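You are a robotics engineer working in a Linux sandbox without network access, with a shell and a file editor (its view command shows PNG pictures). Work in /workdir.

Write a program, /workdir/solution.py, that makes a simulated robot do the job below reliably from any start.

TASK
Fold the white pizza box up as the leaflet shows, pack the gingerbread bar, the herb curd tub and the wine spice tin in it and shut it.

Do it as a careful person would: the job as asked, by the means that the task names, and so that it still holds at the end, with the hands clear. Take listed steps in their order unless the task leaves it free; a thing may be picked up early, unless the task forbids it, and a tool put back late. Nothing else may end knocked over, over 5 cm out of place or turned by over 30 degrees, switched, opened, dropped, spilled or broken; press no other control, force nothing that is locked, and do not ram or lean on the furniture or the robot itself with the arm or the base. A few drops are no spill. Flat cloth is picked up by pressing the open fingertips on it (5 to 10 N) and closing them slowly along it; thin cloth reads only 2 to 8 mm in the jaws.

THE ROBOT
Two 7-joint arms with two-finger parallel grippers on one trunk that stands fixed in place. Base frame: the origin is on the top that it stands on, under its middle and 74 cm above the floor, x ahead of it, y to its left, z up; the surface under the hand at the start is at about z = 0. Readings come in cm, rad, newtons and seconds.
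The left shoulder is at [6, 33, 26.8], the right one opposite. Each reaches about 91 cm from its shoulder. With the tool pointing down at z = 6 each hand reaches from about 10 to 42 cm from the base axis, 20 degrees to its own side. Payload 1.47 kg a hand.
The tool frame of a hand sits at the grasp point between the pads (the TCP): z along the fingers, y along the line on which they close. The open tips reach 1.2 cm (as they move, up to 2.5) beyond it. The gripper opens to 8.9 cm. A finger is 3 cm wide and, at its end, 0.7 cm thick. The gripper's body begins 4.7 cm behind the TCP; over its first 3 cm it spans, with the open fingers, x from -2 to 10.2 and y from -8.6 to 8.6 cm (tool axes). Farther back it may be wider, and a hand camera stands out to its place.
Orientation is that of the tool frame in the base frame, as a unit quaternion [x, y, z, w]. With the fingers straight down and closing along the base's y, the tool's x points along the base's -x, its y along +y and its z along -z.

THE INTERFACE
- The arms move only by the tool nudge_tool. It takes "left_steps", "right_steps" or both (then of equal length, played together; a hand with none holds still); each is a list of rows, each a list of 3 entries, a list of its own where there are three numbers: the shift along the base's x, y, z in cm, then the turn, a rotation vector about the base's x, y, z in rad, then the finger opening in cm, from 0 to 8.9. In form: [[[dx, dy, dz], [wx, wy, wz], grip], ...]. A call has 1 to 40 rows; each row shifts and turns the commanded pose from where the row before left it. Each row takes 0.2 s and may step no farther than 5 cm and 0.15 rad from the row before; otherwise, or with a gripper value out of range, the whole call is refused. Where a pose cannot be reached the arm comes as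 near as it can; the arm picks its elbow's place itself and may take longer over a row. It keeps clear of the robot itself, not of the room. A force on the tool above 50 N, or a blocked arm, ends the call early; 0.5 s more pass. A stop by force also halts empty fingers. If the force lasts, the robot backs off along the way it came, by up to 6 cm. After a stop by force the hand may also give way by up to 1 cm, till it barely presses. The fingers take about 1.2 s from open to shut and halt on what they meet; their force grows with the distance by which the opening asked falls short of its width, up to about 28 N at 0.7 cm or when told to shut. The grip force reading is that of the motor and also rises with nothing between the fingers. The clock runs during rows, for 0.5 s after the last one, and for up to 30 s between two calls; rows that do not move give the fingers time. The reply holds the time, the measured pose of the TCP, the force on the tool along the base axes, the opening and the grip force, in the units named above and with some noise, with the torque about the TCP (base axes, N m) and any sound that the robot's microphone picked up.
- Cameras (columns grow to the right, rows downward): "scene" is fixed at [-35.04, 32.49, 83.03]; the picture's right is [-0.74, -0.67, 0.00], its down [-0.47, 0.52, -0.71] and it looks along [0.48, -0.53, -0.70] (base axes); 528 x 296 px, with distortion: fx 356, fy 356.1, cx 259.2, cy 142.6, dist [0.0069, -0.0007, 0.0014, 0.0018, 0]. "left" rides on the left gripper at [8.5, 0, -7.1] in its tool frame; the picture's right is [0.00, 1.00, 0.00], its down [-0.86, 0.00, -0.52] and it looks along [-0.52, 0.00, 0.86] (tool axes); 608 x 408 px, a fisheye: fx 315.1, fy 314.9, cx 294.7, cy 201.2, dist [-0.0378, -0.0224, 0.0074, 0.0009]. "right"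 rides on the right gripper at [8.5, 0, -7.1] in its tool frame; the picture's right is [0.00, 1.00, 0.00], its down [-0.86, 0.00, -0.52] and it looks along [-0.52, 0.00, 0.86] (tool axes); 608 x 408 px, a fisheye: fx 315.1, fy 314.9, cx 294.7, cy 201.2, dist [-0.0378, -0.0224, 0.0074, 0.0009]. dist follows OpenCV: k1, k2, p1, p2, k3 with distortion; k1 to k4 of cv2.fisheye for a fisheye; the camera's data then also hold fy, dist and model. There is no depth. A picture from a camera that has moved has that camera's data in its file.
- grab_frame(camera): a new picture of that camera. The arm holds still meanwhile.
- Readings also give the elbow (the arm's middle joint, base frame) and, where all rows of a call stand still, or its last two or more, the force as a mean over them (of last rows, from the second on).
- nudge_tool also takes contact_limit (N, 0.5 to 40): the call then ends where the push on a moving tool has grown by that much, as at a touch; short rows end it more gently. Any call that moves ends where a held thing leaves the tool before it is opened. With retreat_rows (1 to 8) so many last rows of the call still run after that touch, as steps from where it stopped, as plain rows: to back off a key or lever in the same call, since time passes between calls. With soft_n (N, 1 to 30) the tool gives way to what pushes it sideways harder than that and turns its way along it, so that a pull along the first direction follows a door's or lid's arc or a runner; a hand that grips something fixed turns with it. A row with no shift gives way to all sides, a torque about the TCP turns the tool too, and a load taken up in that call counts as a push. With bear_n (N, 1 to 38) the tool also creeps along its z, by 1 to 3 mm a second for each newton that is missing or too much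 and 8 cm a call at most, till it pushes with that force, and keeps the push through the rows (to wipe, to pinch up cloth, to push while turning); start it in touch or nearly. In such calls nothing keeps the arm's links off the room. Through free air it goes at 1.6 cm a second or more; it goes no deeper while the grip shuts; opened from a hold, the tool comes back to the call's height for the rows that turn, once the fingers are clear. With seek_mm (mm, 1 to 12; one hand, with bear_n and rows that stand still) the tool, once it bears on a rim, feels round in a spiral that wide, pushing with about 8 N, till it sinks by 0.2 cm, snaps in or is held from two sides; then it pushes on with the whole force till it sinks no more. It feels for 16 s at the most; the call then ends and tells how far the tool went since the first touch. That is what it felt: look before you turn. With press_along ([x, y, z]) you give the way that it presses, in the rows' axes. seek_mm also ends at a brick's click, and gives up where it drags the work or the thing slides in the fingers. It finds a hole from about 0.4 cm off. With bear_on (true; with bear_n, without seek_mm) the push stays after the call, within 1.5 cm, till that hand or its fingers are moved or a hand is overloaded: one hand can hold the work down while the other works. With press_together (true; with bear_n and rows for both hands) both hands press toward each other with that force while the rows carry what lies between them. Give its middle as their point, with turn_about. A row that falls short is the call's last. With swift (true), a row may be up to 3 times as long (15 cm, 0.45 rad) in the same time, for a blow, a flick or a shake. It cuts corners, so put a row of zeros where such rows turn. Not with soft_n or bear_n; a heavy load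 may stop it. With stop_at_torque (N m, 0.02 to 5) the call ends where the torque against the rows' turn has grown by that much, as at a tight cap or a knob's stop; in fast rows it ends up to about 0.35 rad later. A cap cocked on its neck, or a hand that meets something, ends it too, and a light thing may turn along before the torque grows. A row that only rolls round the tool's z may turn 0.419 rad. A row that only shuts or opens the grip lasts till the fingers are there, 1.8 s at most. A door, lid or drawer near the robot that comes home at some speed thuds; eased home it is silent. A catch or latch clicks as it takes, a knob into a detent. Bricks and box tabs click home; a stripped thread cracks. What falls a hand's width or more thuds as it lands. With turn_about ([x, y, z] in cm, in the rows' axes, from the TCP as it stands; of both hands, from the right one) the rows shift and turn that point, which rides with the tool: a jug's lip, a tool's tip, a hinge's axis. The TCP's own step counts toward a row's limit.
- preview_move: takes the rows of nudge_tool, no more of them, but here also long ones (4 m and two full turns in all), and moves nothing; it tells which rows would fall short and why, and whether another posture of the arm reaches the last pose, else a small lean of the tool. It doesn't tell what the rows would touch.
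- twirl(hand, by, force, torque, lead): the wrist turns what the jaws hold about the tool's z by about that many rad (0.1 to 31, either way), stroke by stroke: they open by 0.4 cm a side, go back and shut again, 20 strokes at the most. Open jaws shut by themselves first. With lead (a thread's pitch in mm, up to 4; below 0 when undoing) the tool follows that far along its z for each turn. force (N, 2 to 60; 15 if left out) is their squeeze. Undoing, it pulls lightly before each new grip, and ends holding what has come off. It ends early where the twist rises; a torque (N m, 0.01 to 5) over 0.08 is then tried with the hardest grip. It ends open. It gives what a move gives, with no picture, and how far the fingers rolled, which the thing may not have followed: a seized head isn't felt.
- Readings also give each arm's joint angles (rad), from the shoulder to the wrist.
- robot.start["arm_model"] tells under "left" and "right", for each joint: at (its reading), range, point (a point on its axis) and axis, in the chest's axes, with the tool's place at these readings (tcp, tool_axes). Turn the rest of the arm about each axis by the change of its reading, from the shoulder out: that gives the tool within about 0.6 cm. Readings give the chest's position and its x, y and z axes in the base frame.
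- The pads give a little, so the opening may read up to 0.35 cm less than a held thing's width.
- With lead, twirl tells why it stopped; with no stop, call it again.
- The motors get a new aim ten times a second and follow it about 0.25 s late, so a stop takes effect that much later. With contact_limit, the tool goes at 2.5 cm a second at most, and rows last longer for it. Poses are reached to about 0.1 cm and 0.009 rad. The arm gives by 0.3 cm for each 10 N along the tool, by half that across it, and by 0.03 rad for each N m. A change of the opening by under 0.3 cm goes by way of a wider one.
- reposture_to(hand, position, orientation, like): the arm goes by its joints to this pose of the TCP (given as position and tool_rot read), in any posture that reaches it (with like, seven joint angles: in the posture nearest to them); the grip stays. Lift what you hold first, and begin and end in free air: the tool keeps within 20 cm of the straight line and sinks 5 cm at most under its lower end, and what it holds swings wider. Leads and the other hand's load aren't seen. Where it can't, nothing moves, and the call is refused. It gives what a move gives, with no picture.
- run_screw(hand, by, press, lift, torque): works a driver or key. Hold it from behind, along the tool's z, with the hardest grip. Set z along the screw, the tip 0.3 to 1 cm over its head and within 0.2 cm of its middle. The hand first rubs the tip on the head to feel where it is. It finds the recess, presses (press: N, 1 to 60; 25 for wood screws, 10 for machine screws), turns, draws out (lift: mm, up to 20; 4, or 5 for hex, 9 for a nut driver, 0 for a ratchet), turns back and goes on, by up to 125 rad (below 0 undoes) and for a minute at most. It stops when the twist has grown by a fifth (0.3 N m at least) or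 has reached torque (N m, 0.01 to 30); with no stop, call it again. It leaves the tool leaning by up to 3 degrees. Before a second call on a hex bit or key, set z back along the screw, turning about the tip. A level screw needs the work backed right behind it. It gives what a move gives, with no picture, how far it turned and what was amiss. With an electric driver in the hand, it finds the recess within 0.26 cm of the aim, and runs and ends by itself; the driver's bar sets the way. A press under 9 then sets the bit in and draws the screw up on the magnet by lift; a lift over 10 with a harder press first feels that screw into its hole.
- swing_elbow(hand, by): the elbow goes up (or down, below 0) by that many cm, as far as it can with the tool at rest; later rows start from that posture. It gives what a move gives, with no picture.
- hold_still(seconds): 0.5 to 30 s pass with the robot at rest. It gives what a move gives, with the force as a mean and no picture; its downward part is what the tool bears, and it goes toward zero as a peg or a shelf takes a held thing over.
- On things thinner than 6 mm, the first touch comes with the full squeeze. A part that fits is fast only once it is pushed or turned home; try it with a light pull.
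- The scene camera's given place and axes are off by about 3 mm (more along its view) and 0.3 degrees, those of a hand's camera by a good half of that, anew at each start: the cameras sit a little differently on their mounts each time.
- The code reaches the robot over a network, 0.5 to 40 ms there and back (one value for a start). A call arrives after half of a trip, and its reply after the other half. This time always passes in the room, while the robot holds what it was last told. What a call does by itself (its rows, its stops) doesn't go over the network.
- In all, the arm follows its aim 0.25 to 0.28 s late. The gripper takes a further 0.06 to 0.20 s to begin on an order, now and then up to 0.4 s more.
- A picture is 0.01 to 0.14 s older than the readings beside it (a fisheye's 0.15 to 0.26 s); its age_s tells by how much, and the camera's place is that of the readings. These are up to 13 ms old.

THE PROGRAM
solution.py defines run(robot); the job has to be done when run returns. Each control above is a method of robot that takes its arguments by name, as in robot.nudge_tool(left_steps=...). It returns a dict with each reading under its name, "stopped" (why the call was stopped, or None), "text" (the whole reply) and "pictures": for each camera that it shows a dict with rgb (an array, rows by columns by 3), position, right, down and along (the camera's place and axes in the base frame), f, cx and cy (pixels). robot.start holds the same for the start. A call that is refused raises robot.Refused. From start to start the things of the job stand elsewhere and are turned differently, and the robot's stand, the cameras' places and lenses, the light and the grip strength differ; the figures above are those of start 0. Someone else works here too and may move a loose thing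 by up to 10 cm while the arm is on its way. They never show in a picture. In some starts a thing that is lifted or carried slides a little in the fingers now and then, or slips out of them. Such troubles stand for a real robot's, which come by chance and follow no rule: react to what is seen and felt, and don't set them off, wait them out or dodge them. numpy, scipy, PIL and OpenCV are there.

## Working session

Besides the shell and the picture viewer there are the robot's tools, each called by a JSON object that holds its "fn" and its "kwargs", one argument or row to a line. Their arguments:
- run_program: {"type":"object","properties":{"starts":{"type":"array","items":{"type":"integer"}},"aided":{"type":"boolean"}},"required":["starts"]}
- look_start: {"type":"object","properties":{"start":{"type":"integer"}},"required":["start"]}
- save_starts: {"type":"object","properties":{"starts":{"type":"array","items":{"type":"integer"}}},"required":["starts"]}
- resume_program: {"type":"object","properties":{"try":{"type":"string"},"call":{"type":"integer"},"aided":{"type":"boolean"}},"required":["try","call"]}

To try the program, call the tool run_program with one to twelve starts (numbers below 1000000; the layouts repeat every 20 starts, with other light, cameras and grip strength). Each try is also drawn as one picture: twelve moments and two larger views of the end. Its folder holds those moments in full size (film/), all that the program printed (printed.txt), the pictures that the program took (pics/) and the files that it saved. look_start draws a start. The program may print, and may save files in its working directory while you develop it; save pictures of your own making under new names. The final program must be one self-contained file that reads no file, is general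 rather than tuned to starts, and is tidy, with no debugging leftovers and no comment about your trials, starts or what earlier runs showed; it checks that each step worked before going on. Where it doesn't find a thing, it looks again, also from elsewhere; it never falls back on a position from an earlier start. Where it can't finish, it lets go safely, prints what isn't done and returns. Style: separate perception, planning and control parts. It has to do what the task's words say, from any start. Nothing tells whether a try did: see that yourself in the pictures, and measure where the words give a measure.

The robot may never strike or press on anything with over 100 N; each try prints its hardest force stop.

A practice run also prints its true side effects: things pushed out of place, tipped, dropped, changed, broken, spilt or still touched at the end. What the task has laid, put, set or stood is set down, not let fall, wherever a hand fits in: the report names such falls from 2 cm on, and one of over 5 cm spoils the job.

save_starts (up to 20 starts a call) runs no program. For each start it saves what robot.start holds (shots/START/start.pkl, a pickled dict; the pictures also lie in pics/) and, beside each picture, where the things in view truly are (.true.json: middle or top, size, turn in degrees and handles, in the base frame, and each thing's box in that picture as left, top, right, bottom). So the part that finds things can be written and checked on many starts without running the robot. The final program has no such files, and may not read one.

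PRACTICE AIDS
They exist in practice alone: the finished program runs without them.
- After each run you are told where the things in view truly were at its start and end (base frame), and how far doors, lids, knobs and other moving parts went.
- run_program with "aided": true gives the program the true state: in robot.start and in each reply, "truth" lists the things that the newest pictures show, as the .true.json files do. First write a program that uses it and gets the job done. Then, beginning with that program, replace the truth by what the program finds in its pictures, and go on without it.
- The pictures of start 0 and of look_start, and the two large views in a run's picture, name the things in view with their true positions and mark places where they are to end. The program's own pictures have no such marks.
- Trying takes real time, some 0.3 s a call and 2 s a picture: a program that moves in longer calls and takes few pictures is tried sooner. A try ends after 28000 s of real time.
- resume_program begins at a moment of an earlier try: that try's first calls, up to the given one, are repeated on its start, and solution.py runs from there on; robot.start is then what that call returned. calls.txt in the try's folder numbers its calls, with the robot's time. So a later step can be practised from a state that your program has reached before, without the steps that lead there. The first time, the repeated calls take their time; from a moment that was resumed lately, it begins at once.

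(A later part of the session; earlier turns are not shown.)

```bash
cd /workdir; cat dev/lib.py; wc dev/*.py
```

```text
import numpy as np, cv2, pickle, json, time
from scipy.spatial.transform import Rotation as Rot, Slerp
np.set_printoptions(precision=2,suppress=True,linewidth=200)
import builtins
_log=open('log.txt','w'); _all=open('all.txt','w')
def print(*a,**k): builtins.print(*a,**k,file=_log,flush=True)
rad=np.radians; deg=np.degrees
HANDS=('left','right')
def V(*a): return np.array(a,float)
def unit(a): a=np.asarray(a,float); return a/np.linalg.norm(a)
def tool(z, x):
    z=unit(z); x=np.array(x,float); x=unit(x-z*(x@z))
    return Rot.from_matrix(np.column_stack([x,np.cross(z,x),z]))
def rv(axis,a): return Rot.from_rotvec(unit(axis)*rad(a))
def rodr(a,t):
    K=np.array([[0,-a[2],a[1]],[a[2],0,-a[0]],[-a[1],a[0],0]])
    return np.eye(3)+np.sin(t)*K+(1-np.cos(t))*K@K
class Arm:
    def __init__(s,m,chest):
        s.at=np.array(m['at']); s.rng=np.array(m['range']); s.pt=np.array(m['point'])+chest
        s.ax=np.array([unit(a) for a in m['axis']]); s.tcp=np.array(m['tcp'])+chest; s.R0=Rot.from_matrix(np.array(m['tool_axes']).T).as_matrix()
    def fk(s,q):
        R=np.eye(3); t=np.zeros(3); P=[];A=[]
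        for i in range(7):
            P.append(R@s.pt[i]+t); A.append(R@s.ax[i])
            Q=rodr(s.ax[i],q[i]-s.at[i]); t=t+R@(s.pt[i]-Q@s.pt[i]); R=R@Q
        return R@s.tcp+t,R@s.R0,np.array(P),np.array(A)
    def ik(s,p,R,q,ref=None,it=60):
        q=np.array(q,float); Rm=R.as_matrix()
        for k in range(it):
            t,M,P,A=s.fk(q)
            e=np.r_[(p-t)/30,Rot.from_matrix(Rm@M.T).as_rotvec()]
            J=np.vstack([np.cross(A,t-P).T/30,A.T])
            Ji=J.T@np.linalg.inv(J@J.T+1e-4*np.eye(6))
            dq=Ji@e
            if ref is not None and k<it-8:
                g=np.zeros(7); g[2]=-q[2]*.6; g[4]=-q[4]*.1
                dq+=(np.eye(7)-Ji@J)@g
            dq*=min(1,.4/np.abs(dq).max()) if np.abs(dq).max()>0 else 1
            q=np.clip(q+dq,s.rng[:,0]+.03,s.rng[:,1]-.03)
            if ref is None and np.abs(e).max()<1e-4: break
        return q,np.abs(e).max()
    def natural(s,p,R):
        w=p-24*R.apply([0,0,1])-s.pt[0]; az=np.arctan2(w[1],w[0]); x=R.apply([1,0,0])
        j7=(np.arctan2(x[1],x[0])-az+np.pi)%(2*np.pi)-np.pi
        best=None
        for d in (0,2*np.pi*-np.sign(j7)):
            q0=V(az*s.ax[0][2],0,0,1.0,0,1.0,np.clip((j7+d)*s.s7,-3,3))
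            q,e=s.ik(p,R,q0,ref=1)
            c=e*100+abs(q[2])
            if best is None or c<best[0]: best=(c,q,e)
            if e<1e-3 and abs(q[2])<.2: break
        return best[1:]
class Bot:
    def __init__(s,robot):
        s.r=robot; s.last=robot.start; s.T={}; s.n=0; s.B=Rot.identity(); s.o=V(0,0,0)
        s.grip={h:min(8.9,max(0,robot.start[h+'_width'])) for h in HANDS}
        am=robot.start.get('arm_model') or ARM_MODEL
        s.arm={h:Arm(am[h],V(0,0,26.8)) for h in HANDS}
        for a in s.arm.values():
            a.s7=np.sign(a.fk(V(0,0,0,1,0,1,0))[3][6][2])
        s.cmd={h:s.pose(h) for h in HANDS}
        s.note(robot.start)
    def note(s,r):
        s.n+=1
        _all.write('#%d\n%s\n'%(s.n-1,r['text'])); _all.flush()
        if 'left_position' in r: s.last=r
        if 'truth' in r:
            s.fresh=[]
            for t in r['truth']:
                n=t['name'].replace('white pizza box ','').replace('white pizza box','box'); s.T[n]=t; s.fresh.append(n)
        return r
    def pose(s,h): return np.array(s.last[h+'_position']),Rot.from_quat(s.last[h+'_tool_rot'])
    def force(s,h): return np.array(s.last[h+'_ft_force'])
    def extra(s):
        return [l for l in s.last['text'].split('\n') if not any(l.startswith(k) for k in('time_s','left_','right_','chest')) and 'joints allow' not in l]
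    def angles(s):
        ab=lambda n:''.join(w[0] for w in n.split()).upper()+('d' if n=='lid' else '')
        return ' '.join(f"{ab(n)}={s.T[n]['now']:.0f}" for n in sorted(s.fresh) if 'now' in s.T[n])+' box %s %s t%s'%(s.T['box']['centre'],s.T['box']['yaw'],s.T['box']['tilt'])
    def path(s,h,wps,step=3.0,ang=0.12):
        p0,R0=s.cmd[h]; g0=s.grip[h]; rows=[]
        for w in wps:
            p,R,g=(list(w)+[None]*2)[:3]; R=R0 if R is None else R; g=g0 if g is None else g
            p=p0 if p is None else np.array(p,float)
            d=p-p0; v=(R*R0.inv()).as_rotvec()
            n=int(max(1,np.ceil(np.linalg.norm(d)/step),np.ceil(np.linalg.norm(v)/ang)))
            rows+=[[list(d/n),list(v/n),float(g)]]*n
            p0,R0,g0=p,R,g
        return rows,(p0,R0),g0
    def move(s,step=3.0,ang=0.12,tag='',quiet=False,**kw):
        P={h:s.path(h,kw.pop(h),step,ang) for h in HANDS if h in kw}
        free=kw.pop('free',False)
        n=max(len(v[0]) for v in P.values())
        rows={h:v[0]+[[[0,0,0],[0,0,0],float(v[2])]]*(n-len(v[0])) for h,v in P.items()}
        bad=False
        for i in range(0,n,40):
            s.note(s.r.nudge_tool(**{h+'_steps':r[i:i+40] for h,r in rows.items()},**kw))
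            bad=bool(s.last['stopped']) or 'out of reach' in s.last['text']
            if bad: break
        if s.last['stopped']: s.cmd={h:s.pose(h) for h in HANDS}
        if free and 'held thing left' in (s.last['stopped'] or ''):
            return s.move(step,ang,tag,quiet,**{h:[(v[1][0],v[1][1],v[2])] for h,v in P.items()},**kw)
        for h,v in P.items():
            s.grip[h]=v[2]
            s.cmd[h]=s.pose(h) if (bad or 'bear_n' in kw or 'soft_n' in kw or MEASURED) else v[1]
            if not quiet or bad or 'heard' in s.last['text'] or 'click' in s.last['text']: print(f'#{s.n-1} {tag} {h[0]}',s.inbox(h),'e%.2f'%np.linalg.norm(s.pose(h)[0]-v[1][0]),'F',np.round(s.B.inv().apply(s.force(h)),1),'w',s.last[h+'_width'],'| o',np.round(s.B.inv().apply(s.force(HANDS[h=='left'])),0),'STOP' if s.last['stopped'] else '',[e[:130] for e in s.extra() if 'as much as was asked' not in e and 'stops so far' not in e] or '')
        return s.last
    def touch(s,h,d=(0,0,-3),lim=3):
        s.move(**{h:[(s.cmd[h][0]+V(*d),)]},contact_limit=lim,step=.15,tag='touch')
    def press(s,h,d=.45):
        s.move(**{h:[(s.cmd[h][0]-V(0,0,d),)]+[(None,)]*2},step=.05,tag='press')
    def bear(s,h,n,rows=6):
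        s.move(**{h:[(None,)]*rows},bear_n=n,bear_on=True,tag='bear')
    def ang(s,*names): return ' '.join(f"{n}={s.T[n]['now']:.1f}" if n in s.fresh else n+'=?' for n in names)+' box %s %s t%s'%(s.T['box']['centre'],s.T['box']['yaw'],s.T['box']['tilt'])
    def repost(s,h,p,R):
        q,e=s.arm[h].natural(np.array(p,float),R)
        s.note(s.r.reposture_to(hand=h,position=list(map(float,p)),orientation=list(R.as_quat()),like=list(q)))
        s.cmd[h]=s.pose(h)
        print(f'#{s.n-1} repost',h,'e %.3f'%e,np.array(s.last[h+'_joint angles']))
    def look(s,c):
        r=s.note(s.r.grab_frame(camera=c)); return r['pictures'][c]
    def boxframe(s):
        b=s.T['box']; yaw=b['yaw']
        M={'left side':(-8.12,0),'right side':(8.12,0),'front wall':(0,-8.65),'back wall':(0,8.65)}
        A=[(0,0)]+[M[n] for n in M if n in s.fresh]; Q=[b['centre'][:2]]+[s.T[n]['pivot'][:2] for n in M if n in s.fresh]
        A=np.array(A,float); Q=np.array(Q); a=A-A.mean(0); q=Q-Q.mean(0)
        ys=[yaw]
        if len(A)>2: ys+=[yaw+(deg(np.arctan2((a[:,0]*q[:,1]-a[:,1]*q[:,0]).sum(),(a*q).sum()))-yaw+180)%360-180]*2
        s.B=rv([0,0,1],np.mean(ys)); s.o=V(*Q.mean(0),0)-s.B.apply(V(*A.mean(0),0))
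    def inbox(s,h): return s.B.inv().apply(s.pose(h)[0]-s.o)
    def W(s,*p): return s.o+s.B.apply(V(*p) if len(p)==3 else np.array(p[0],float))
MEASURED=False
def tiplen(g): return float(np.interp(g,[0,2,4,6,7.5,8.9],[2.44,2.52,2.43,2.1,1.72,1.23]))

ARM_MODEL= {'left': {'at': [0.60598, 0.3269, 0.20752, 1.67587, -0.07261, 1.14616, -2.3089], 'range': [[-3.05433, 3.05433], [-2.02458, 2.05949], [-3.05433, 3.05433], [-0.05236, 3.15905], [-3.05433, 3.05433], [-1.65806, 3.10669], [-3.05433, 3.05433]], 'point': [[6.0, 33.0, 0.0], [6.0, 33.0, 0.0], [13.73, 27.64, 27.75], [17.12, 23.98, 26.1], [40.68, -1.08, 19.04], [40.68, -1.08, 19.04], [45.79, -6.71, 9.34]], 'axis': [[0.0, 0.0, -1.0], [0.5696, 0.8219, 0.0], [-0.264, 0.1829, -0.947], [0.7177, 0.6932, -0.0662], [-0.6131, 0.6741, 0.4119], [0.7398, 0.6729, 0.0], [0.0, 0.0, 1.0]], 'slides': [False, False, False, False, False, False, False], 'tcp': [45.79, -6.71, -5.64], 'tool_axes': [[-1.0, 0.0, 0.0], [0.0, 1.0, 0.0], [0.0, 0.0, -1.0]]}, 'right': {'at': [-0.91926, -0.59428, 0.42778, 2.28499, 0.23859, 1.41197, 2.54486], 'range': [[-3.05433, 3.05433], [-2.02458, 2.05949], [-3.05433, 3.05433], [-0.05236, 3.15905], [-3.05433, 3.05433], [-1.65806, 3.10669], [-3.05433, 3.05433]], 'point': [[6.0, -33.0, 0.0], [6.0, -33.0, 0.0], [-3.95, -19.95, 24.28], [0.18, -21.78, 26.95], [30.17, -39.93, 28.99], [30.17, -39.93, 28.99], [36.47, -44.2, 19.3]], 'axis': [[0.0, 0.0, 1.0], [0.7952, 0.6063, 0.0], [-0.3395, 0.4453, 0.8285], [0.5152, 0.825, -0.2323], [0.8171, -0.5546, -0.1577], [0.5618, 0.8273, 0.0012], [0.0011, 0.0007, -1.0]], 'slides': [False, False, False, False, False, False, False], 'tcp': [36.49, -44.19, 4.32], 'tool_axes': [[-1.0, -0.0003, -0.0011], [-0.0003, 1.0, 0.0007], [0.0011, 0.0007, -1.0]]}}
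   22    75  1229 dev/base0.py
   28   118  2102 dev/layouts.py
  135   712  9071 dev/lib.py
   20    99  1257 dev/mont.py
  361  1270 23090 dev/prim.py
    6    20   532 dev/rd.py
   19    39   963 dev/viz.py
  591  2333 38244 total
```

```bash
cd /workdir; cat dev/prim.py
```

```text
Z=V(0,0,1); X=V(1,0,0); Y=V(0,1,0)
STILL=[(None,)]*2
BASE={'left':V(6,33,0),'right':V(6,-33,0)}
def other(h): return HANDS[h=='left']
def fbox(b,h): return b.B.inv().apply(b.force(h))
def tippose(b,P,Rb,g,toward=None):
    """TCP pose that puts the tip (middle, or the pad edge of the finger on side `toward`) at box point P."""
    y=0 if toward is None else np.sign(Rb.apply([0,1,0])@toward)*g/2
    return (b.W(np.array(P,float)-Rb.apply([0,y,tiplen(g)])),b.B*Rb,g)
def tipnow(b,h,toward=None):
    p,R=b.pose(h); R=b.B.inv()*R; g=b.last[h+'_width']
    y=0 if toward is None else np.sign(R.apply([0,1,0])@toward)*g/2
    return b.inbox(h)+R.apply([0,y,tiplen(g)])
def down(cam,lean=(0,0,0)):
    """tool down, camera toward cam, body leaning by the vector lean (degrees)"""
    R=tool([0,0,-1],cam); lean=np.array(lean,float)
    return R if not lean.any() else rv(np.cross(Z,lean),np.linalg.norm(lean))*R
def pressed(b,h,P,Rb,g,depth):
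    low=1.5*abs(Rb.apply(X)[2])+(g/2+.7)*abs(Rb.apply(Y)[2])
    p,R,g=tippose(b,(P[0],P[1],.3+low-depth),Rb,g)
    return (p+.3*max(depth,0)*unit((BASE[h]-p)*V(1,1,0)),R,g)
def hold(b,h,P,Rb,g=0,N=22):
    b.move(**{h:[pressed(b,h,P,Rb,g,-max(1,tipnow(b,h)[2]-.5)),pressed(b,h,P,Rb,g,-.5)]},quiet=True)
    d=N/55
    for k in range(4):
        b.move(**{h:[pressed(b,h,P,Rb,g,d)]+STILL},step=.12,quiet=True)
        f=b.force(h)[2]
        if f>N*.87: break
        d+=(N-f)/35
    print('hold',h,P,'d %.2f'%d,fbox(b,h),np.array(b.last[h+'_joint angles']))
def rise(b,h,z=8,g=None):
    p=b.cmd[h][0].copy(); p[2]=z; b.move(**{h:[(p,None,g)]},quiet=True,free=True)
def joints(b): print('   q',np.array(b.last['left_joint angles']),np.array(b.last['right_joint angles']))
def drag(b,c,yaw,PL=(0,-11),PR=(0,4),g=2):
    Rb=b.B.inv()*down(X); P={'left':PL,'right':PR}
    b.move(**{h:[tippose(b,(*P[h],max(1,tipnow(b,h)[2])),Rb,g),tippose(b,(*P[h],.7),Rb,g)] for h in HANDS},quiet=True)
    b.move(**{h:[pressed(b,h,P[h],Rb,g,.55)]+STILL for h in HANDS},step=.1,tag='dragpress')
    b.o=V(*c,0); b.B=rv(Z,yaw); Rb=b.B.inv()*down(X)
    E={h:pressed(b,h,P[h],Rb,g,.55) for h in HANDS}
    E={h:(e[0]+.6*unit(e[0]-b.cmd[h][0]),e[1],g) for h,e in E.items()}
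    n=int(max(np.linalg.norm(E[h][0]-b.cmd[h][0]) for h in HANDS)/.7)+1
    b.move(**{h:[(b.cmd[h][0]+(E[h][0]-b.cmd[h][0])*k/n,) for k in range(1,n+1)] for h in HANDS},tag='drag')
    b.move(**{h:[(b.cmd[h][0]+V(0,0,12),)] for h in HANDS},quiet=True,free=True)
def peel(b,h,H,out,L,Rb,g,pre,top,name):
    """friction lift of a flat panel's edge; H hinge point (box frame, z=0)"""
    def at(r,a): return tippose(b,H+r*(np.cos(rad(a))*out+np.sin(rad(a))*Z)-.05*Z,Rb,g,out)
    b.move(**{h:[tippose(b,H+(L+.7)*out+Z*max(1,tipnow(b,h)[2]),Rb,g,out),tippose(b,H+(L+.7)*out+Z*.5,Rb,g,out)]},quiet=True)
    b.move(**{h:[at(L+.7,0)]},step=.15,quiet=True)
    b.move(**{h:[at(L-pre,0)]+[at(L-pre-.15*k/5,top*k/5) for k in range(1,6)]},step=.6,tag='peel')
    print('  ',b.ang(name))
    b.move(**{h:[at(L+.3,top),tippose(b,H+(L+.8)*out+Z*L*np.sin(rad(top)),Rb,g,out)]},step=.6,quiet=True)
    print('  ',b.ang(name))
def side(b,sg,yp,yf,hp,hf,lean):
    h='left' if sg>0 else 'right'; o=other(h); name='left side' if sg<0 else 'right side'
    out=V(sg,0,0); g=2.5; Rb=down(Y*sg,out*6); H=V(sg*8.1,yp,0); Rh=down(-Y*sg,-out*lean)
    hold(b,o,hp,Rh,0,26)
    peel(b,h,H,out,4.85,Rb,g,.9,36,name); joints(b)
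    if hf!=hp: rise(b,o,3.7); hold(b,o,hf,Rh,0,16)
    H=V(sg*8.1,yf,0); Rb=down(Y*sg,out*10)
    def P(x,z): return tippose(b,H+x*out+z*Z,Rb,g,out)
    def A(a,r=3.8): return P(r*np.cos(rad(a))+.15*np.sin(rad(a)),.15+r*np.sin(rad(a))-.15*np.cos(rad(a)))
    b.move(**{h:[P(5.7,2),P(5.6,.25)]},step=1.5,quiet=True)
    b.move(**{h:[P(4.6,.25),P(4.0,1.2),P(3.3,2.2),P(2.2,3.0)]+[A(a) for a in (75,90,105,120,130,139)]+STILL},step=.6,tag='fold')
    print('  ',b.ang(name)); joints(b)
    b.move(**{h:[A(a) for a in (125,110,95,80,65)]+[P(2.2,7)]},step=1,quiet=True)
    print('  ',b.ang(name))
def ear(b,h,sx,sy,cam,top=112):
    name=('left' if sx<0 else 'right')+(' front ear' if sy<0 else ' back ear')
    H=V(sx*9.2,sy*8.35,0); Rb=down(cam)
    def A(a,z=2.8,r=4.0):
        d=np.cos(rad(a))*sy*Y-np.sin(rad(a))*sx*X; n=np.sin(rad(a))*sy*Y+np.cos(rad(a))*sx*X
        ext=abs(n@Rb.apply(X))*1.5+abs(n@Rb.apply(Y))*.7+.15
        return tippose(b,H+r*d+ext*n+z*Z,Rb,0)
    b.move(**{h:[A(-25,7.5),A(-25)]},quiet=True)
    b.move(**{h:[A(a) for a in np.linspace(a0+10,top,11)]},step=1,tag="ear")
    print('  ',b.ang(name,name.split()[0]+' side')); joints(b)
    b.move(**{h:[A(a) for a in np.linspace(top-15,45,4)]+[A(45,8)]},step=1.5,quiet=True)
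    print('  ',b.ang(name,name.split()[0]+' side'))
def slide(b,h,P,Rb,c,N=7):
    hold(b,h,P,Rb,0,N); d=V(*c,0)-b.o
    b.move(**{h:[(b.cmd[h][0]+d+.3*unit(d),)]},step=.4,bear_n=N,tag='slide')
    rise(b,h,14)
def front(b):
    h='left'; out=-Y; g=5; Rb=down(-X,out*6.5); H=V(0,-8.65,0); L=10.05
    def P(x,z): return tippose(b,H+x*out+z*Z,Rb,g,out)
    def A(a,r,m): return P(r*np.cos(rad(a)),.15+r*np.sin(rad(a))-m)
    b.move(left=[P(L+.9,max(1,tipnow(b,h)[2])),P(L+.9,.5)],quiet=True)
    b.move(left=[P(L+.9,.03)],step=.15,quiet=True)
    b.move(left=[P(L-.45,.03)]+STILL,step=.4,tag='seat'); e=(tipnow(b,h,out)-H)@out; print('edge',e)
    b.move(left=[A(a,L-.45,.2) for a in (6,12,18,24,30,36,42)],step=1.2,tag='peel'); print(b.angles())
    b.move(left=[P(L+.9,6),P(L+.9,.3)],step=1.5,quiet=True); print(b.angles())
    Rb=down(-X,out*4)
    def P(x,z): return tippose(b,H+x*out+z*Z,Rb,2 if z>6 else 5,out)
    b.move(left=[P(L+.9,.3)]+STILL,quiet=True)
    b.move(left=[P(L-.45,.3)]+[A(a,L-.35,1.2) for a in (15,22,29,36,43,50)],step=1.2,tag='raise'); print(b.angles())
    for w in ((57,64,71),(78,85),(92,),(99,)):
        b.move(left=[A(a,L-.35,1.2) for a in w]+STILL,step=.7,tag='raise'); b.look('left'); print(b.angles())
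    for w in ((-2.7,8),(-3.6,7.2),(-4.2,6.2)):
        b.move(left=[P(*w)]+STILL,step=.5,tag='roll'); b.look('left'); print(b.angles())
def fmean(b,h):
    return fbox(b,h)
def edge_truth(b):
    a=[b.T[n]['now'] for n in ('front wall','wall top','inner wall')]; c=np.cumsum(rad(a))
    return np.r_[a],V(np.cos(c)@[4.85,.7,4.5],.15+np.sin(c)@[4.85,.7,4.5])
def seat(b,h,P,out,L,N):
    """P(x,z) pose; returns commanded x,z with finger just off the table and pushing N on the edge"""
    b.move(**{h:[P(L+.9,max(1,tipnow(b,h)[2])),P(L+.9,.5)]},quiet=True)
    z=.1
    for k in range(6):
        b.move(**{h:[P(L+.9,z)]+STILL},step=.15,quiet=True); f=fbox(b,h)
        print('  z %.2f'%z,f,tipnow(b,h,out))
        if f[2]>1.5: break
        z-=.07
    z+=f[2]/35
    x=L-N*.07
    for k in range(6):
        b.move(**{h:[P(x,z)]+STILL},step=.3,quiet=True); f=fbox(b,h)
        print('  x %.2f z %.2f'%(x,z),f,tipnow(b,h,out))
        if f[2]<2 and abs(f@out-N)<1.5: break
        if f[2]>2: z+=(f[2]-.7)/45
        else: x-=(N-f@out)*.07
    return x,z
def seat(b,h,P,out,L,N):
    b.move(**{h:[P(L+.9,max(1,tipnow(b,h)[2])),P(L+.9,.5)]},quiet=True)
    z=.03
    for k in range(6):
        b.move(**{h:[P(L+.9,z)]+STILL},step=.15,quiet=True); f=fbox(b,h)
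        if f[2]>1.5: break
        z-=.07
    z+=f[2]/35+.1
    x=L-N*.075
    for k in range(7):
        b.move(**{h:[P(x,z)]+STILL},step=.3,quiet=True); f=fbox(b,h)
        if f[2]<2 and abs(f@out-N)<2: break
        if f[2]>2: z+=(f[2]-.7)/45
        else: x-=(N-f@out)*.07
    print('  seat',k,'x %.2f z %.2f'%(x,z),f,tipnow(b,h,out))
    return x,z
def side(b,sg,yp,yf,hp,hf,lean,FM=26):
    h='left' if sg>0 else 'right'; o=other(h); name='left side' if sg<0 else 'right side'
    out=V(sg,0,0); g=4.5; Rb=down(Y*sg,out*6.5); H=V(sg*8.1,yp,0); Rh=down(-Y*sg,-out*lean)
    hold(b,o,hp,Rh,0,26)
    def P(x,z): return tippose(b,H+x*out+z*Z,Rb,g,out)
    x,z0=seat(b,h,P,out,4.85,12)
    b.move(**{h:[P(r*np.cos(rad(a)),z0+r*np.sin(rad(a))) for a,r in ((3,x),(10,x),(20,x+.05),(30,x+.1),(40,x+.15))]},tag='peel'); print('  ',b.ang(name))
    b.move(**{h:[P(4.3,3),P(5.7,3)]},quiet=True); print('  ',b.ang(name))
    if hf!=hp: rise(b,o,3.7); hold(b,o,hf,Rh,0,16)
    H=V(sg*8.1,yf,0); Rb=down(Y*sg,out*10); g=2.5
    def A(a,r=3.9): return P(r*np.cos(rad(a))+.15*np.sin(rad(a)),.15+r*np.sin(rad(a))-.15*np.cos(rad(a)))
    b.move(**{h:[P(5.7,2),P(5.7,2),P(5.6,.25)]},step=1.5,quiet=True)
    b.move(**{h:[P(4.6,.25),P(4.0,1.2),P(3.3,2.2),P(2.2,3.0)]+[A(a) for a in (75,90,105,120,130,139)]+STILL},step=.6,tag='fold')
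    print('  ',b.ang(name)); a=139
    for k in range(8):
        f=np.linalg.norm(fbox(b,h))
        if f>FM: break
        a+=np.clip((FM+2-f)*.6,2,7)
        b.move(**{h:[A(a,3.9+(a-139)*.02)]+STILL},step=.2,quiet=True); print('   a %.0f'%a,fbox(b,h),b.ang(name))
    b.move(**{h:[A(a) for a in (140,125,110,95,80)]+[P(1.2,7)]},step=1,quiet=True)
    print('  ',b.ang(name))
def ear(b,h,sx,sy,cam,top=112):
    name=('left' if sx<0 else 'right')+(' front ear' if sy<0 else ' back ear')
    H=V(sx*(8.1+2.8/np.tan(rad(b.T[name.split()[0]+' side']['now']))-.2),sy*8.35,0); Rb=down(cam)
    def A(a,z=2.8,r=4.0):
        d=np.cos(rad(a))*sy*Y-np.sin(rad(a))*sx*X; n=np.sin(rad(a))*sy*Y+np.cos(rad(a))*sx*X
        ext=abs(n@Rb.apply(X))*1.5+abs(n@Rb.apply(Y))*.7+.15
        return tippose(b,H+r*d+ext*n+z*Z,Rb,0)
    a0=b.T[name]["now"]-15; b.move(**{h:[A(a0,7.5),A(a0)]},quiet=True)
    b.move(**{h:[A(a) for a in np.linspace(a0+10,top,11)]},step=1,tag="ear")
    s=b.ang(name,name.split()[0]+' side')
    b.move(**{h:[A(a) for a in np.linspace(top-15,45,4)]+[A(45,8)]},step=1.5,quiet=True)
    print('  ',s.split('box')[0],'->',b.ang(name,name.split()[0]+' side'))
def frep(b,t,h='left',tw=-Y):
    f=fbox(b,h); a,e=edge_truth(b); p=tipnow(b,h,tw)-V(0,-8.65,0)
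    print('#%d'%(b.n-1),t,'ang',a,'tip %.2f %.2f'%(-p[1],p[2]),'w',b.last[h+'_width'],'F %.1f %.1f'%(-f[1],f[2]),b.T['box']['centre'],'S %.0f %.0f E %.0f %.0f'%tuple(b.T[n]['now'] for n in ('left side','right side','left front ear','right front ear')),b.last['stopped'] or '',[e[:100] for e in b.extra() if 'as much as was asked' not in e and 'stops so far' not in e] or '')
def front1(b,x0=-4.4,L=10.35):
    h='left'; out=-Y; g=5; Rb=down(-X,out*6); H=V(x0,-8.65,0)
    def P(x,z): return tippose(b,H+x*out+z*Z,Rb,g,out)
    x,z0=seat(b,h,P,out,L,12); r=x-5.2
    b.move(left=[P(5.2+(r+d)*np.cos(rad(a)),z0+(r+d)*np.sin(rad(a))) for a,d in ((3,0),(10,0),(20,.05),(30,.1),(40,.15),(50,.25),(60,.3))],quiet=True); frep(b,'curl')
    b.move(left=[P(L-1,4.2),P(L+1,4)],quiet=True); frep(b,'rest'); joints(b)
def front2(b,x0=-4.4,L=10.35):
    out=-Y; H=V(x0,-8.65,0)
    def P(x,z,g=0,lean=10): return tippose(b,H+x*out+z*Z,down(-X,out*lean),g,-out)
    b.move(left=[P(L+1.8,4)]*5+[P(L+1.8,.4)],quiet=True); joints(b)
    b.move(left=[P(*w) for w in ((10.3,.4),(9.8,1.8),(9.1,3.2),(7.5,5.2),(5.1,6.6),(2.2,7.3,0,6),(-.3,7.6,0,2))],step=.6,quiet=True); frep(b,'up',tw=Y)
    for w in ([(-.8,7.6,1.2,0),(-1.2,7.5,2.4,0),(-1.6,7.4,3.6,0),(-1.9,7.3,4.8,0)],[(-3.3,6.4,4.8,0)],[(-4,5.6,4.8,0)],[(-4.1,4.5,4.5,0)],[(-3.9,3.3,4.1,0)],[(-3.2,2.2,3.4,0)],[(-2.6,1.7,2.8,0),(-2,1.3,2.2,0)],[(-1.4,1.2,1.6,0),(-.85,1.2,1,0)],[(-.5,1.2,.3,0)]):
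        b.move(left=[P(*q) for q in w]+STILL,step=.6,quiet=True); frep(b,w[-1],tw=Y)
        if np.linalg.norm(fbox(b,'left'))>25: break
    b.look('left')
def ear(b,h,sx,sy,cam,top=150,z=1.2):
    name=('left' if sx<0 else 'right')+(' front ear' if sy<0 else ' back ear')
    H=V(sx*8.1,sy*8.35,0); Rb=down(cam)
    def A(a,z=z,r=4.0):
        d=np.cos(rad(a))*sy*Y-np.sin(rad(a))*sx*X; n=np.sin(rad(a))*sy*Y+np.cos(rad(a))*sx*X
        c=np.sign(n@Rb.apply(X))*1.5*Rb.apply(X)+np.sign(n@Rb.apply(Y))*.7*Rb.apply(Y)
        ext=c@n+.15
        return tippose(b,H+r*d+ext*n+z*Z,Rb,0)
    a0=b.T[name]["now"]-15; b.move(**{h:[A(a0,7.5),A(a0)]},quiet=True)
    b.move(**{h:[A(a) for a in np.arange(top,a0,-12)[::-1]]+STILL},step=1,tag="ear")
    s=b.ang(name,name.split()[0]+' side')
    b.move(**{h:[A(a) for a in np.linspace(top-15,75,5)]+[A(75,8)]},step=1.5,quiet=True)
    print('  ',s.split('box')[0],'->',b.ang(name,name.split()[0]+' side'))
def front2(b,x0=-4.4,L=10.35):
    out=-Y; H=V(x0,-8.65,0)
    def P(x,z,g=0,lean=15): return tippose(b,H+x*out+z*Z,down(-X,out*lean-X*lean),g,-out)
    b.move(left=[P(L+1.8,4)]*5+[P(L+1.8,.55)],quiet=True); joints(b)
    for w in ([(10.3,.55),(9.7,1.8),(9,3.1)],[(7.3,5.0,0,13)],[(5.0,6.4,0,10)],[(2.2,7.2,0,6)],[(-.3,7.6,0,2)]):
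        b.move(left=[P(*q) for q in w],step=.6,quiet=True); frep(b,w[-1],tw=Y)
    if b.T['front wall']['now']<30: return
    for w in ([(-.8,7.6,1.2,0),(-1.2,7.5,2.4,0),(-1.6,7.4,3.6,0),(-1.9,7.3,4.8,0)],[(-3.3,6.4,4.8,0)],[(-4,5.6,4.8,0)],[(-4.1,4.5,4.5,0)],[(-3.9,3.3,4.1,0)],[(-3.2,2.2,3.4,0)],[(-2.6,1.7,2.8,0),(-2,1.3,2.2,0)],[(-1.4,1.2,1.6,0),(-.85,1.2,1,0)],[(-.5,1.2,.3,0)]):
        b.move(left=[P(*q) for q in w]+STILL,step=.6,quiet=True); frep(b,w[-1],tw=Y)
        if np.linalg.norm(fbox(b,'left'))>25: break
    b.look('left')
def drag(b,c,yaw,PL=(0,-11),PR=(0,4),N=9):
    Rb=b.B.inv()*down(X); P={'left':PL,'right':PR}
    b.move(**{h:[tippose(b,(*P[h],max(1,tipnow(b,h)[2])),Rb,0),tippose(b,(*P[h],.7),Rb,0)] for h in HANDS},quiet=True)
    b.move(**{h:[pressed(b,h,P[h],Rb,0,.2)]+STILL for h in HANDS},step=.1,tag='dragpress')
    S={h:b.W(*P[h],0) for h in HANDS}
    b.o=V(*c,0); b.B=rv(Z,yaw)
    D={h:b.W(*P[h],0)-S[h] for h in HANDS}; D={h:d+.4*unit(d) for h,d in D.items()}
    n=int(max(np.linalg.norm(d) for d in D.values())/.6)+1
    b.move(**{h:[(b.cmd[h][0]+D[h]*k/n,) for k in range(1,n+1)] for h in HANDS},bear_n=N,tag='drag')
    b.move(**{h:[(b.cmd[h][0]+V(0,0,12),)] for h in HANDS},quiet=True,free=True)
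def side(b,sg,yp,yf,hp,hf,lean,FM=21):
    h='left' if sg>0 else 'right'; o=other(h); name='left side' if sg<0 else 'right side'
    out=V(sg,0,0); g=4.5; Rb=down(Y*sg,out*6.5); H=V(sg*8.1,yp,0); Rh=down(-Y*sg,-out*lean)
    hold(b,o,hp,Rh,0,26)
    def P(x,z): return tippose(b,H+x*out+z*Z,Rb,g,out)
    x,z0=seat(b,h,P,out,4.85,12)
    b.move(**{h:[P(r*np.cos(rad(a)),z0+r*np.sin(rad(a))) for a,r in ((3,x),(10,x),(20,x+.05),(30,x+.1),(40,x+.15))]},quiet=True); s=b.ang(name)
    b.move(**{h:[P(4.3,3),P(5.7,3)]},quiet=True); print('  ',s,b.ang(name))
    if hf!=hp: rise(b,o,3.7); hold(b,o,hf,Rh,0,24)
    H=V(sg*8.1,yf,0); Rb=down(Y*sg,out*6); g=2.5
    def A(a,r=3.9): return P(r*np.cos(rad(a))+.15*np.sin(rad(a)),.15+r*np.sin(rad(a))-.15*np.cos(rad(a)))
    b.move(**{h:[P(5.7,2),P(5.7,2),P(5.6,.25)]},step=1.5,quiet=True)
    b.move(**{h:[P(4.35,.25),P(4.05,1.1),P(3.6,1.9),P(2.9,2.6),P(2.1,3.1)]+[A(a) for a in (75,90,105,120,130,140,150,158)]+STILL},step=.6,tag='fold')
    print('  ',b.ang(name)); a=158
    for k in range(8):
        f=np.linalg.norm(fbox(b,h))
        if f>FM: break
        a+=np.clip((FM+2-f)*.6,2,7)
        b.move(**{h:[A(a,3.9+(a-158)*.02)]+STILL},step=.2,quiet=True); print('   a %.0f'%a,fbox(b,h),b.ang(name))
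    for w in ([A(a) for a in (160,140,125,110,95,80)],[A(80),P(1.2,7)]): b.move(**{h:w},step=1,quiet=True,free=True)
    print('  ',b.ang(name))
def front2(b,x0=-4.4,L=10.35):
    out=-Y; H=V(x0,-8.65,0)
    def P(x,z,g=0,lean=15): return tippose(b,H+x*out+z*Z,down(-X,out*lean-X*lean),g,-out)
    b.move(left=[P(L+1.8,4)]*5+[P(L+1.8,.55)],quiet=True)
    b.move(left=[P(*q) for q in [(10.3,.55),(9.7,1.8),(9,3.1),(7.3,5.0,0,13),(5.0,6.4,0,10),(2.2,7.2,0,6),(-.3,7.6,0,2)]],step=.6,quiet=True); frep(b,'up',tw=Y)
    if b.T['front wall']['now']<30: return
    for w in ([(-1.9,7.3),(-3.2,6.4)],[(-3.9,5.2)],[(-3.9,4.2)],[(-3.5,3.2)],[(-2.8,2.4)],[(-2,1.9)],[(-1.2,1.7)]):
        b.move(left=[P(*q,0,0) for q in w]+STILL,step=.6,quiet=True); frep(b,w[-1],tw=Y)
        if np.linalg.norm(fbox(b,'left'))>15: break
    b.look('left')
    b.move(left=[P(*q,0,0) for q in ((-3,2.4),(-4.5,4),(-5,7),(-4,10))],step=1,quiet=True); frep(b,'rest',tw=Y)
def side(b,sg,yp,yf,hp,hf,lean,FM=21):
    h='left' if sg>0 else 'right'; o=other(h); name='left side' if sg<0 else 'right side'
    out=V(sg,0,0); g=4.5; Rb=down(Y*sg,out*6); H=V(sg*8.1,yp,0); Rh=down(-Y*sg,-out*lean)
    def holder(p):
        hold(b,o,p,Rh,0,31); f=fbox(b,o)
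        b.move(**{o:[(b.cmd[o][0]+b.B.apply(out*(.07*(f@out+7))),)]+STILL},quiet=True); print('  bias',fbox(b,o))
    holder(hp)
    def P(x,z): return tippose(b,H+x*out+z*Z,Rb,g,out)
    for k in range(4):
        x,z0=seat(b,h,P,out,4.85,14)
        b.move(**{h:[P(r*np.cos(rad(a)),z0+r*np.sin(rad(a))) for a,r in ((4,x),(14,x-.1),(28,x-.1),(42,x-.05),(52,x))]},quiet=True); s=b.ang(name); f=fbox(b,h)
        b.move(**{h:[P(4.0,3.6),P(5.7,3.3)]},quiet=True); print('  ',f,s,b.ang(name))
        if np.linalg.norm(f)>3 or k: break
    if hf!=hp: rise(b,o,3.7); holder(hf)
    H=V(sg*8.1,yf,0); g=2.5
    def A(a,r=3.9): return P(r*np.cos(rad(a))+.15*np.sin(rad(a)),.15+r*np.sin(rad(a))-.15*np.cos(rad(a)))
    b.move(**{h:[P(5.7,2),P(5.7,2),P(5.6,.25)]},step=1.5,quiet=True)
    b.move(**{h:[P(4.1,.25),P(3.8,1.1),P(3.4,1.9),P(2.8,2.6),P(2.1,3.1)]+[A(a) for a in (75,90,105,120,130,140,150,158)]+STILL},step=.6,tag='fold')
    print('  ',b.ang(name)); a=158
    if np.linalg.norm(fbox(b,h))<2: raise SystemError('lost')
    for k in range(8):
        f=np.linalg.norm(fbox(b,h))
        if f>FM: break
        a+=np.clip((FM+2-f)*.6,2,7)
        b.move(**{h:[A(a,3.9+(a-158)*.02)]+STILL},step=.2,quiet=True); print('   a %.0f'%a,fbox(b,h),b.ang(name))
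    for w in ([A(a) for a in (160,140,125,110,95,80)],[A(80),P(1.2,7)]): b.move(**{h:w},step=1,quiet=True,free=True)
    print('  ',b.ang(name))
def front2(b,x0=-4.4,L=10.35):
    out=-Y; H=V(x0,-8.65,0)
    def P(x,z,lean=0,e=-1):
        R=down(-Y,out*lean-X*lean); return tippose(b,H+x*out+z*Z-R.apply(X)*1.5*e,R,0)
    b.move(left=[P(L+1.5,4,8)]*5+[P(L+1.5,.45,8)],quiet=True); joints(b)
    for w in ([(9.6,.45,8),(9,1.8,8),(8.3,3.1,8)],[(6.6,5.0,8),(4.3,6.4,6),(1.5,7.2,3),(-1,7.6)]):
        b.move(left=[P(*q) for q in w],step=.6,quiet=True); frep(b,w[-1])
    if b.T['front wall']['now']<30: return
    for w in ([(-2.6,7.3),(-3.9,6.4)],[(-3.7,5.7,0,1)],[(-3.6,4.6,0,1),(-3.2,3.3,0,1)],[(-2.5,2.3,0,1)],[(-1.8,1.7,0,1)],[(-1.3,1.7,0,1)],[(-.8,1.7,0,1)],[(-.3,1.7,0,1)],[(.1,1.7,0,1)]):
        b.move(left=[P(*q) for q in w]+STILL,step=.6,quiet=True); frep(b,w[-1])
        if np.linalg.norm(fbox(b,'left'))>16: break
    b.look('left')
    b.move(left=[P(*q,0,1) for q in ((-3,2.0),(-4.5,4),(-5,7),(-4,10))],step=1,quiet=True); frep(b,'rest')
def front2(b,x0=-4.4,L=10.35):
    out=-Y
    def P(x,z,lean=0,e=-1,X0=x0):
        R=down(-Y,out*lean-X*lean*(e<0 and x>0)); return tippose(b,V(X0,-8.65,0)+x*out+z*Z-R.apply(X)*1.5*e,R,0)
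    b.move(left=[P(L+1.5,4,8)]*5+[P(L+1.5,.45,8)],quiet=True)
    b.move(left=[P(*q) for q in [(9.6,.45,8),(9,1.8,8),(8.3,3.1,8),(6.6,5.0,8),(4.3,6.4,8),(1.5,7.2,8,-1,-3),(-1,7.6,8,-1,-2)]],step=.6,quiet=True); frep(b,'up')
    if b.T['front wall']['now']<30: return
    for w in ([(-2.6,7.3,10,-1),(-3.9,6.4,12,-1),(-3.7,5.7,12,1)],[(-3.6,4.6,10,1),(-3.2,3.3,6,1)],[(-2.5,2.3,2,1)],[(-1.8,1.7,0,1)],[(-1.3,1.7,0,1)],[(-.8,1.7,0,1)],[(-.3,1.7,0,1)],[(.1,1.7,0,1)]):
        b.move(left=[P(*q,-1) for q in w]+STILL,step=.6,quiet=True); frep(b,w[-1]); print('    M',b.last['right_torque'])
        if np.linalg.norm(fbox(b,'left'))>16: break
    b.look('left')
    b.move(left=[P(*q,8,1,-1) for q in ((-2.5,2.0),(-3.5,4),(-3.5,7),(-2,10))],step=1,quiet=True); frep(b,'rest')
def dirv(a): return V(0,np.cos(rad(a)),np.sin(rad(a)))
def chain(t1,t2):
    H2=V(0,8.65,.15)+4.85*dirv(t1); return H2,H2+16.25*dirv(t1+t2)
def tilt(beta,p,R):
    Q=rv(X,beta) if beta else Rot.identity(); E=V(0,-8.8,0)
    return E+Q.apply(p-E),Q*R
def flap_grip(t1,t2,t3,x0=-2,skew=25,cam=-1,r=1.2,beta=0):
    d=dirv(t1+t2+t3); back=np.cos(rad(skew))*d-np.sin(rad(skew))*X
    return tilt(beta,chain(t1,t2)[1]+(r+1.5*abs(np.sin(rad(skew)))*.5)*d+x0*X+2.44*back,tool(-back,cam*X))
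def wall_grip(x0=4.5,skew=10,beta=0,up=0):
    back=np.cos(rad(skew))*Z-np.sin(rad(skew))*X
    return tilt(beta,V(x0,-8.3,1.6+up)+2.44*back,tool(-back,-X))
def wing_grip(t1,t2,sg,phi,cone=12,cam=1,r=2.6,s=12.4,up=0):
    a=dirv(t1+t2); n=dirv(t1+t2+90); u=np.cos(rad(phi))*sg*X+np.sin(rad(phi))*n
    back=np.cos(rad(cone))*a+np.sin(rad(cone))*u
    return chain(t1,t2)[0]+sg*7.75*X+s*a+r*u+(2.44+up)*back,tool(-back,cam*u)
def Wp(b,pr,g=None): return (b.W(pr[0]),b.B*pr[1],g)
def lerp(a,c,n): return [np.array(a,float)+(np.array(c,float)-np.array(a,float))*k/n for k in range(1,n+1)]
def lrep(b,t):
    g=lambda n:('%.0f'%b.T[n]['now'] if n in b.fresh else '?')
    print('#%d'%(b.n-1),t,'BW',g('back wall'),'Ld',g('lid'),'Fl',g('lid flap'),'W',g('left lid wing'),g('right lid wing'),'WT',g('wall top'),'box',b.T['box']['centre'],b.T['box']['yaw'],b.T['box']['tilt'],'FL',fbox(b,'left').round(1),'FR',fbox(b,'right').round(1),'w',b.last['left_width'],b.last['right_width'])
def back(pr,d): return pr[0]-pr[1].apply(Z)*d,pr[1]
def side_grip(sg,cam,up=0,y=0): return V(sg*8.1,y,2.2+2.44+up),down(cam)
def pack(b,h,name,P,cam,g,zt):
    t=b.T[name]; c=V(*t['centre'][:2],0); R=b.B*down(cam)
    Rg=R
    if 'bar' in name:
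        d=V(np.cos(rad(t['yaw'])),np.sin(rad(t['yaw'])),0); Rg=down(d*np.sign(d@V(1,.3,0)))
    b.repost(h,c+Z*14,Rg)
    b.move(**{h:[(None,None,g+2.5)]},quiet=True)
    b.move(**{h:[(c+Z*(zt+2.35),None,g+2.5)]},quiet=True); b.move(**{h:[(None,None,0)]},quiet=True)
    b.move(**{h:[(c+Z*12,)]+STILL*3},quiet=True); print(name,'w',b.last[h+'_width'],b.last[h+'_mean force'])
    e=b.W(*P,0)
    b.move(**{h:[(e+Z*12,R),(e+Z*(zt+2.35+.9),R)]},quiet=True); b.move(**{h:[(e+Z*(zt+2.35+.3),R)]+STILL},step=.2,quiet=True); print('  set',b.force(h)); joints(b)
    b.move(**{h:[(None,None,g+.8)]},quiet=True); b.move(**{h:[(e+Z*16,)]},quiet=True,free=True)
def wing_peg(t1,t2,sg,x,s=11.5,d=1.9,lean=18,fw=8,up=0):
    R=down(-sg*X,sg*X*lean+Y*fw); P=chain(t1,t2)[0]+s*dirv(t1+t2)+d*dirv(t1+t2+90)+sg*x*X+up*Z
    return P-R.apply(V(1.5,0,2.44)),R
def wing_grip(t1,t2,sg,phi,cone=48,cam=-1,r=2.4,s=8.7,up=0):
    a=dirv(t1+t2); n=dirv(t1+t2+90); u=np.cos(rad(phi))*sg*X+np.sin(rad(phi))*n
    bk=np.cos(rad(cone))*a+np.sin(rad(cone))*u
    return chain(t1,t2)[0]+sg*7.75*X+s*a+r*u+(2.44+up)*bk,tool(-bk,cam*u)
def goto(b,h,p,R,z=30):
    rise(b,h,max(z,b.cmd[h][0][2])); b.repost(h,V(p[0],p[1],max(z,p[2])),R); b.move(**{h:[(p,R)]},quiet=True)
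def pack(b,h,name,P,cam,g,zt):
    t=b.T[name]; c=V(*t['centre'][:2],0); R=b.B*down(cam); Rg=R
    if 'bar' in name:
        d=V(np.cos(rad(t['yaw'])),np.sin(rad(t['yaw'])),0); Rg=down(d*np.sign(d@V(1,.3,0)))
    goto(b,h,c+Z*14,Rg,24)
    b.move(**{h:[(None,None,g+2.5)]},quiet=True)
    b.move(**{h:[(c+Z*(zt+2.35),None,g+2.5)]},quiet=True); b.move(**{h:[(None,None,0)]},quiet=True)
    e=b.W(*P,0); m=b.W(P[0],0,0)
    b.move(**{h:[(c+Z*11,),(V(m[0],m[1]+np.sign(c[1])*16,11),R),(m+Z*11,R),(e+Z*10,R),(e+Z*(zt+2.35+.9),R)]},quiet=True); b.move(**{h:[(e+Z*(zt+2.35+.3),R)]+STILL},step=.2,quiet=True)
    b.move(**{h:[(None,None,g+.8)]},quiet=True); b.move(**{h:[(e+Z*10,),(m+Z*12,),(V(22,np.sign(c[1])*20,24),)]},quiet=True,free=True)
```

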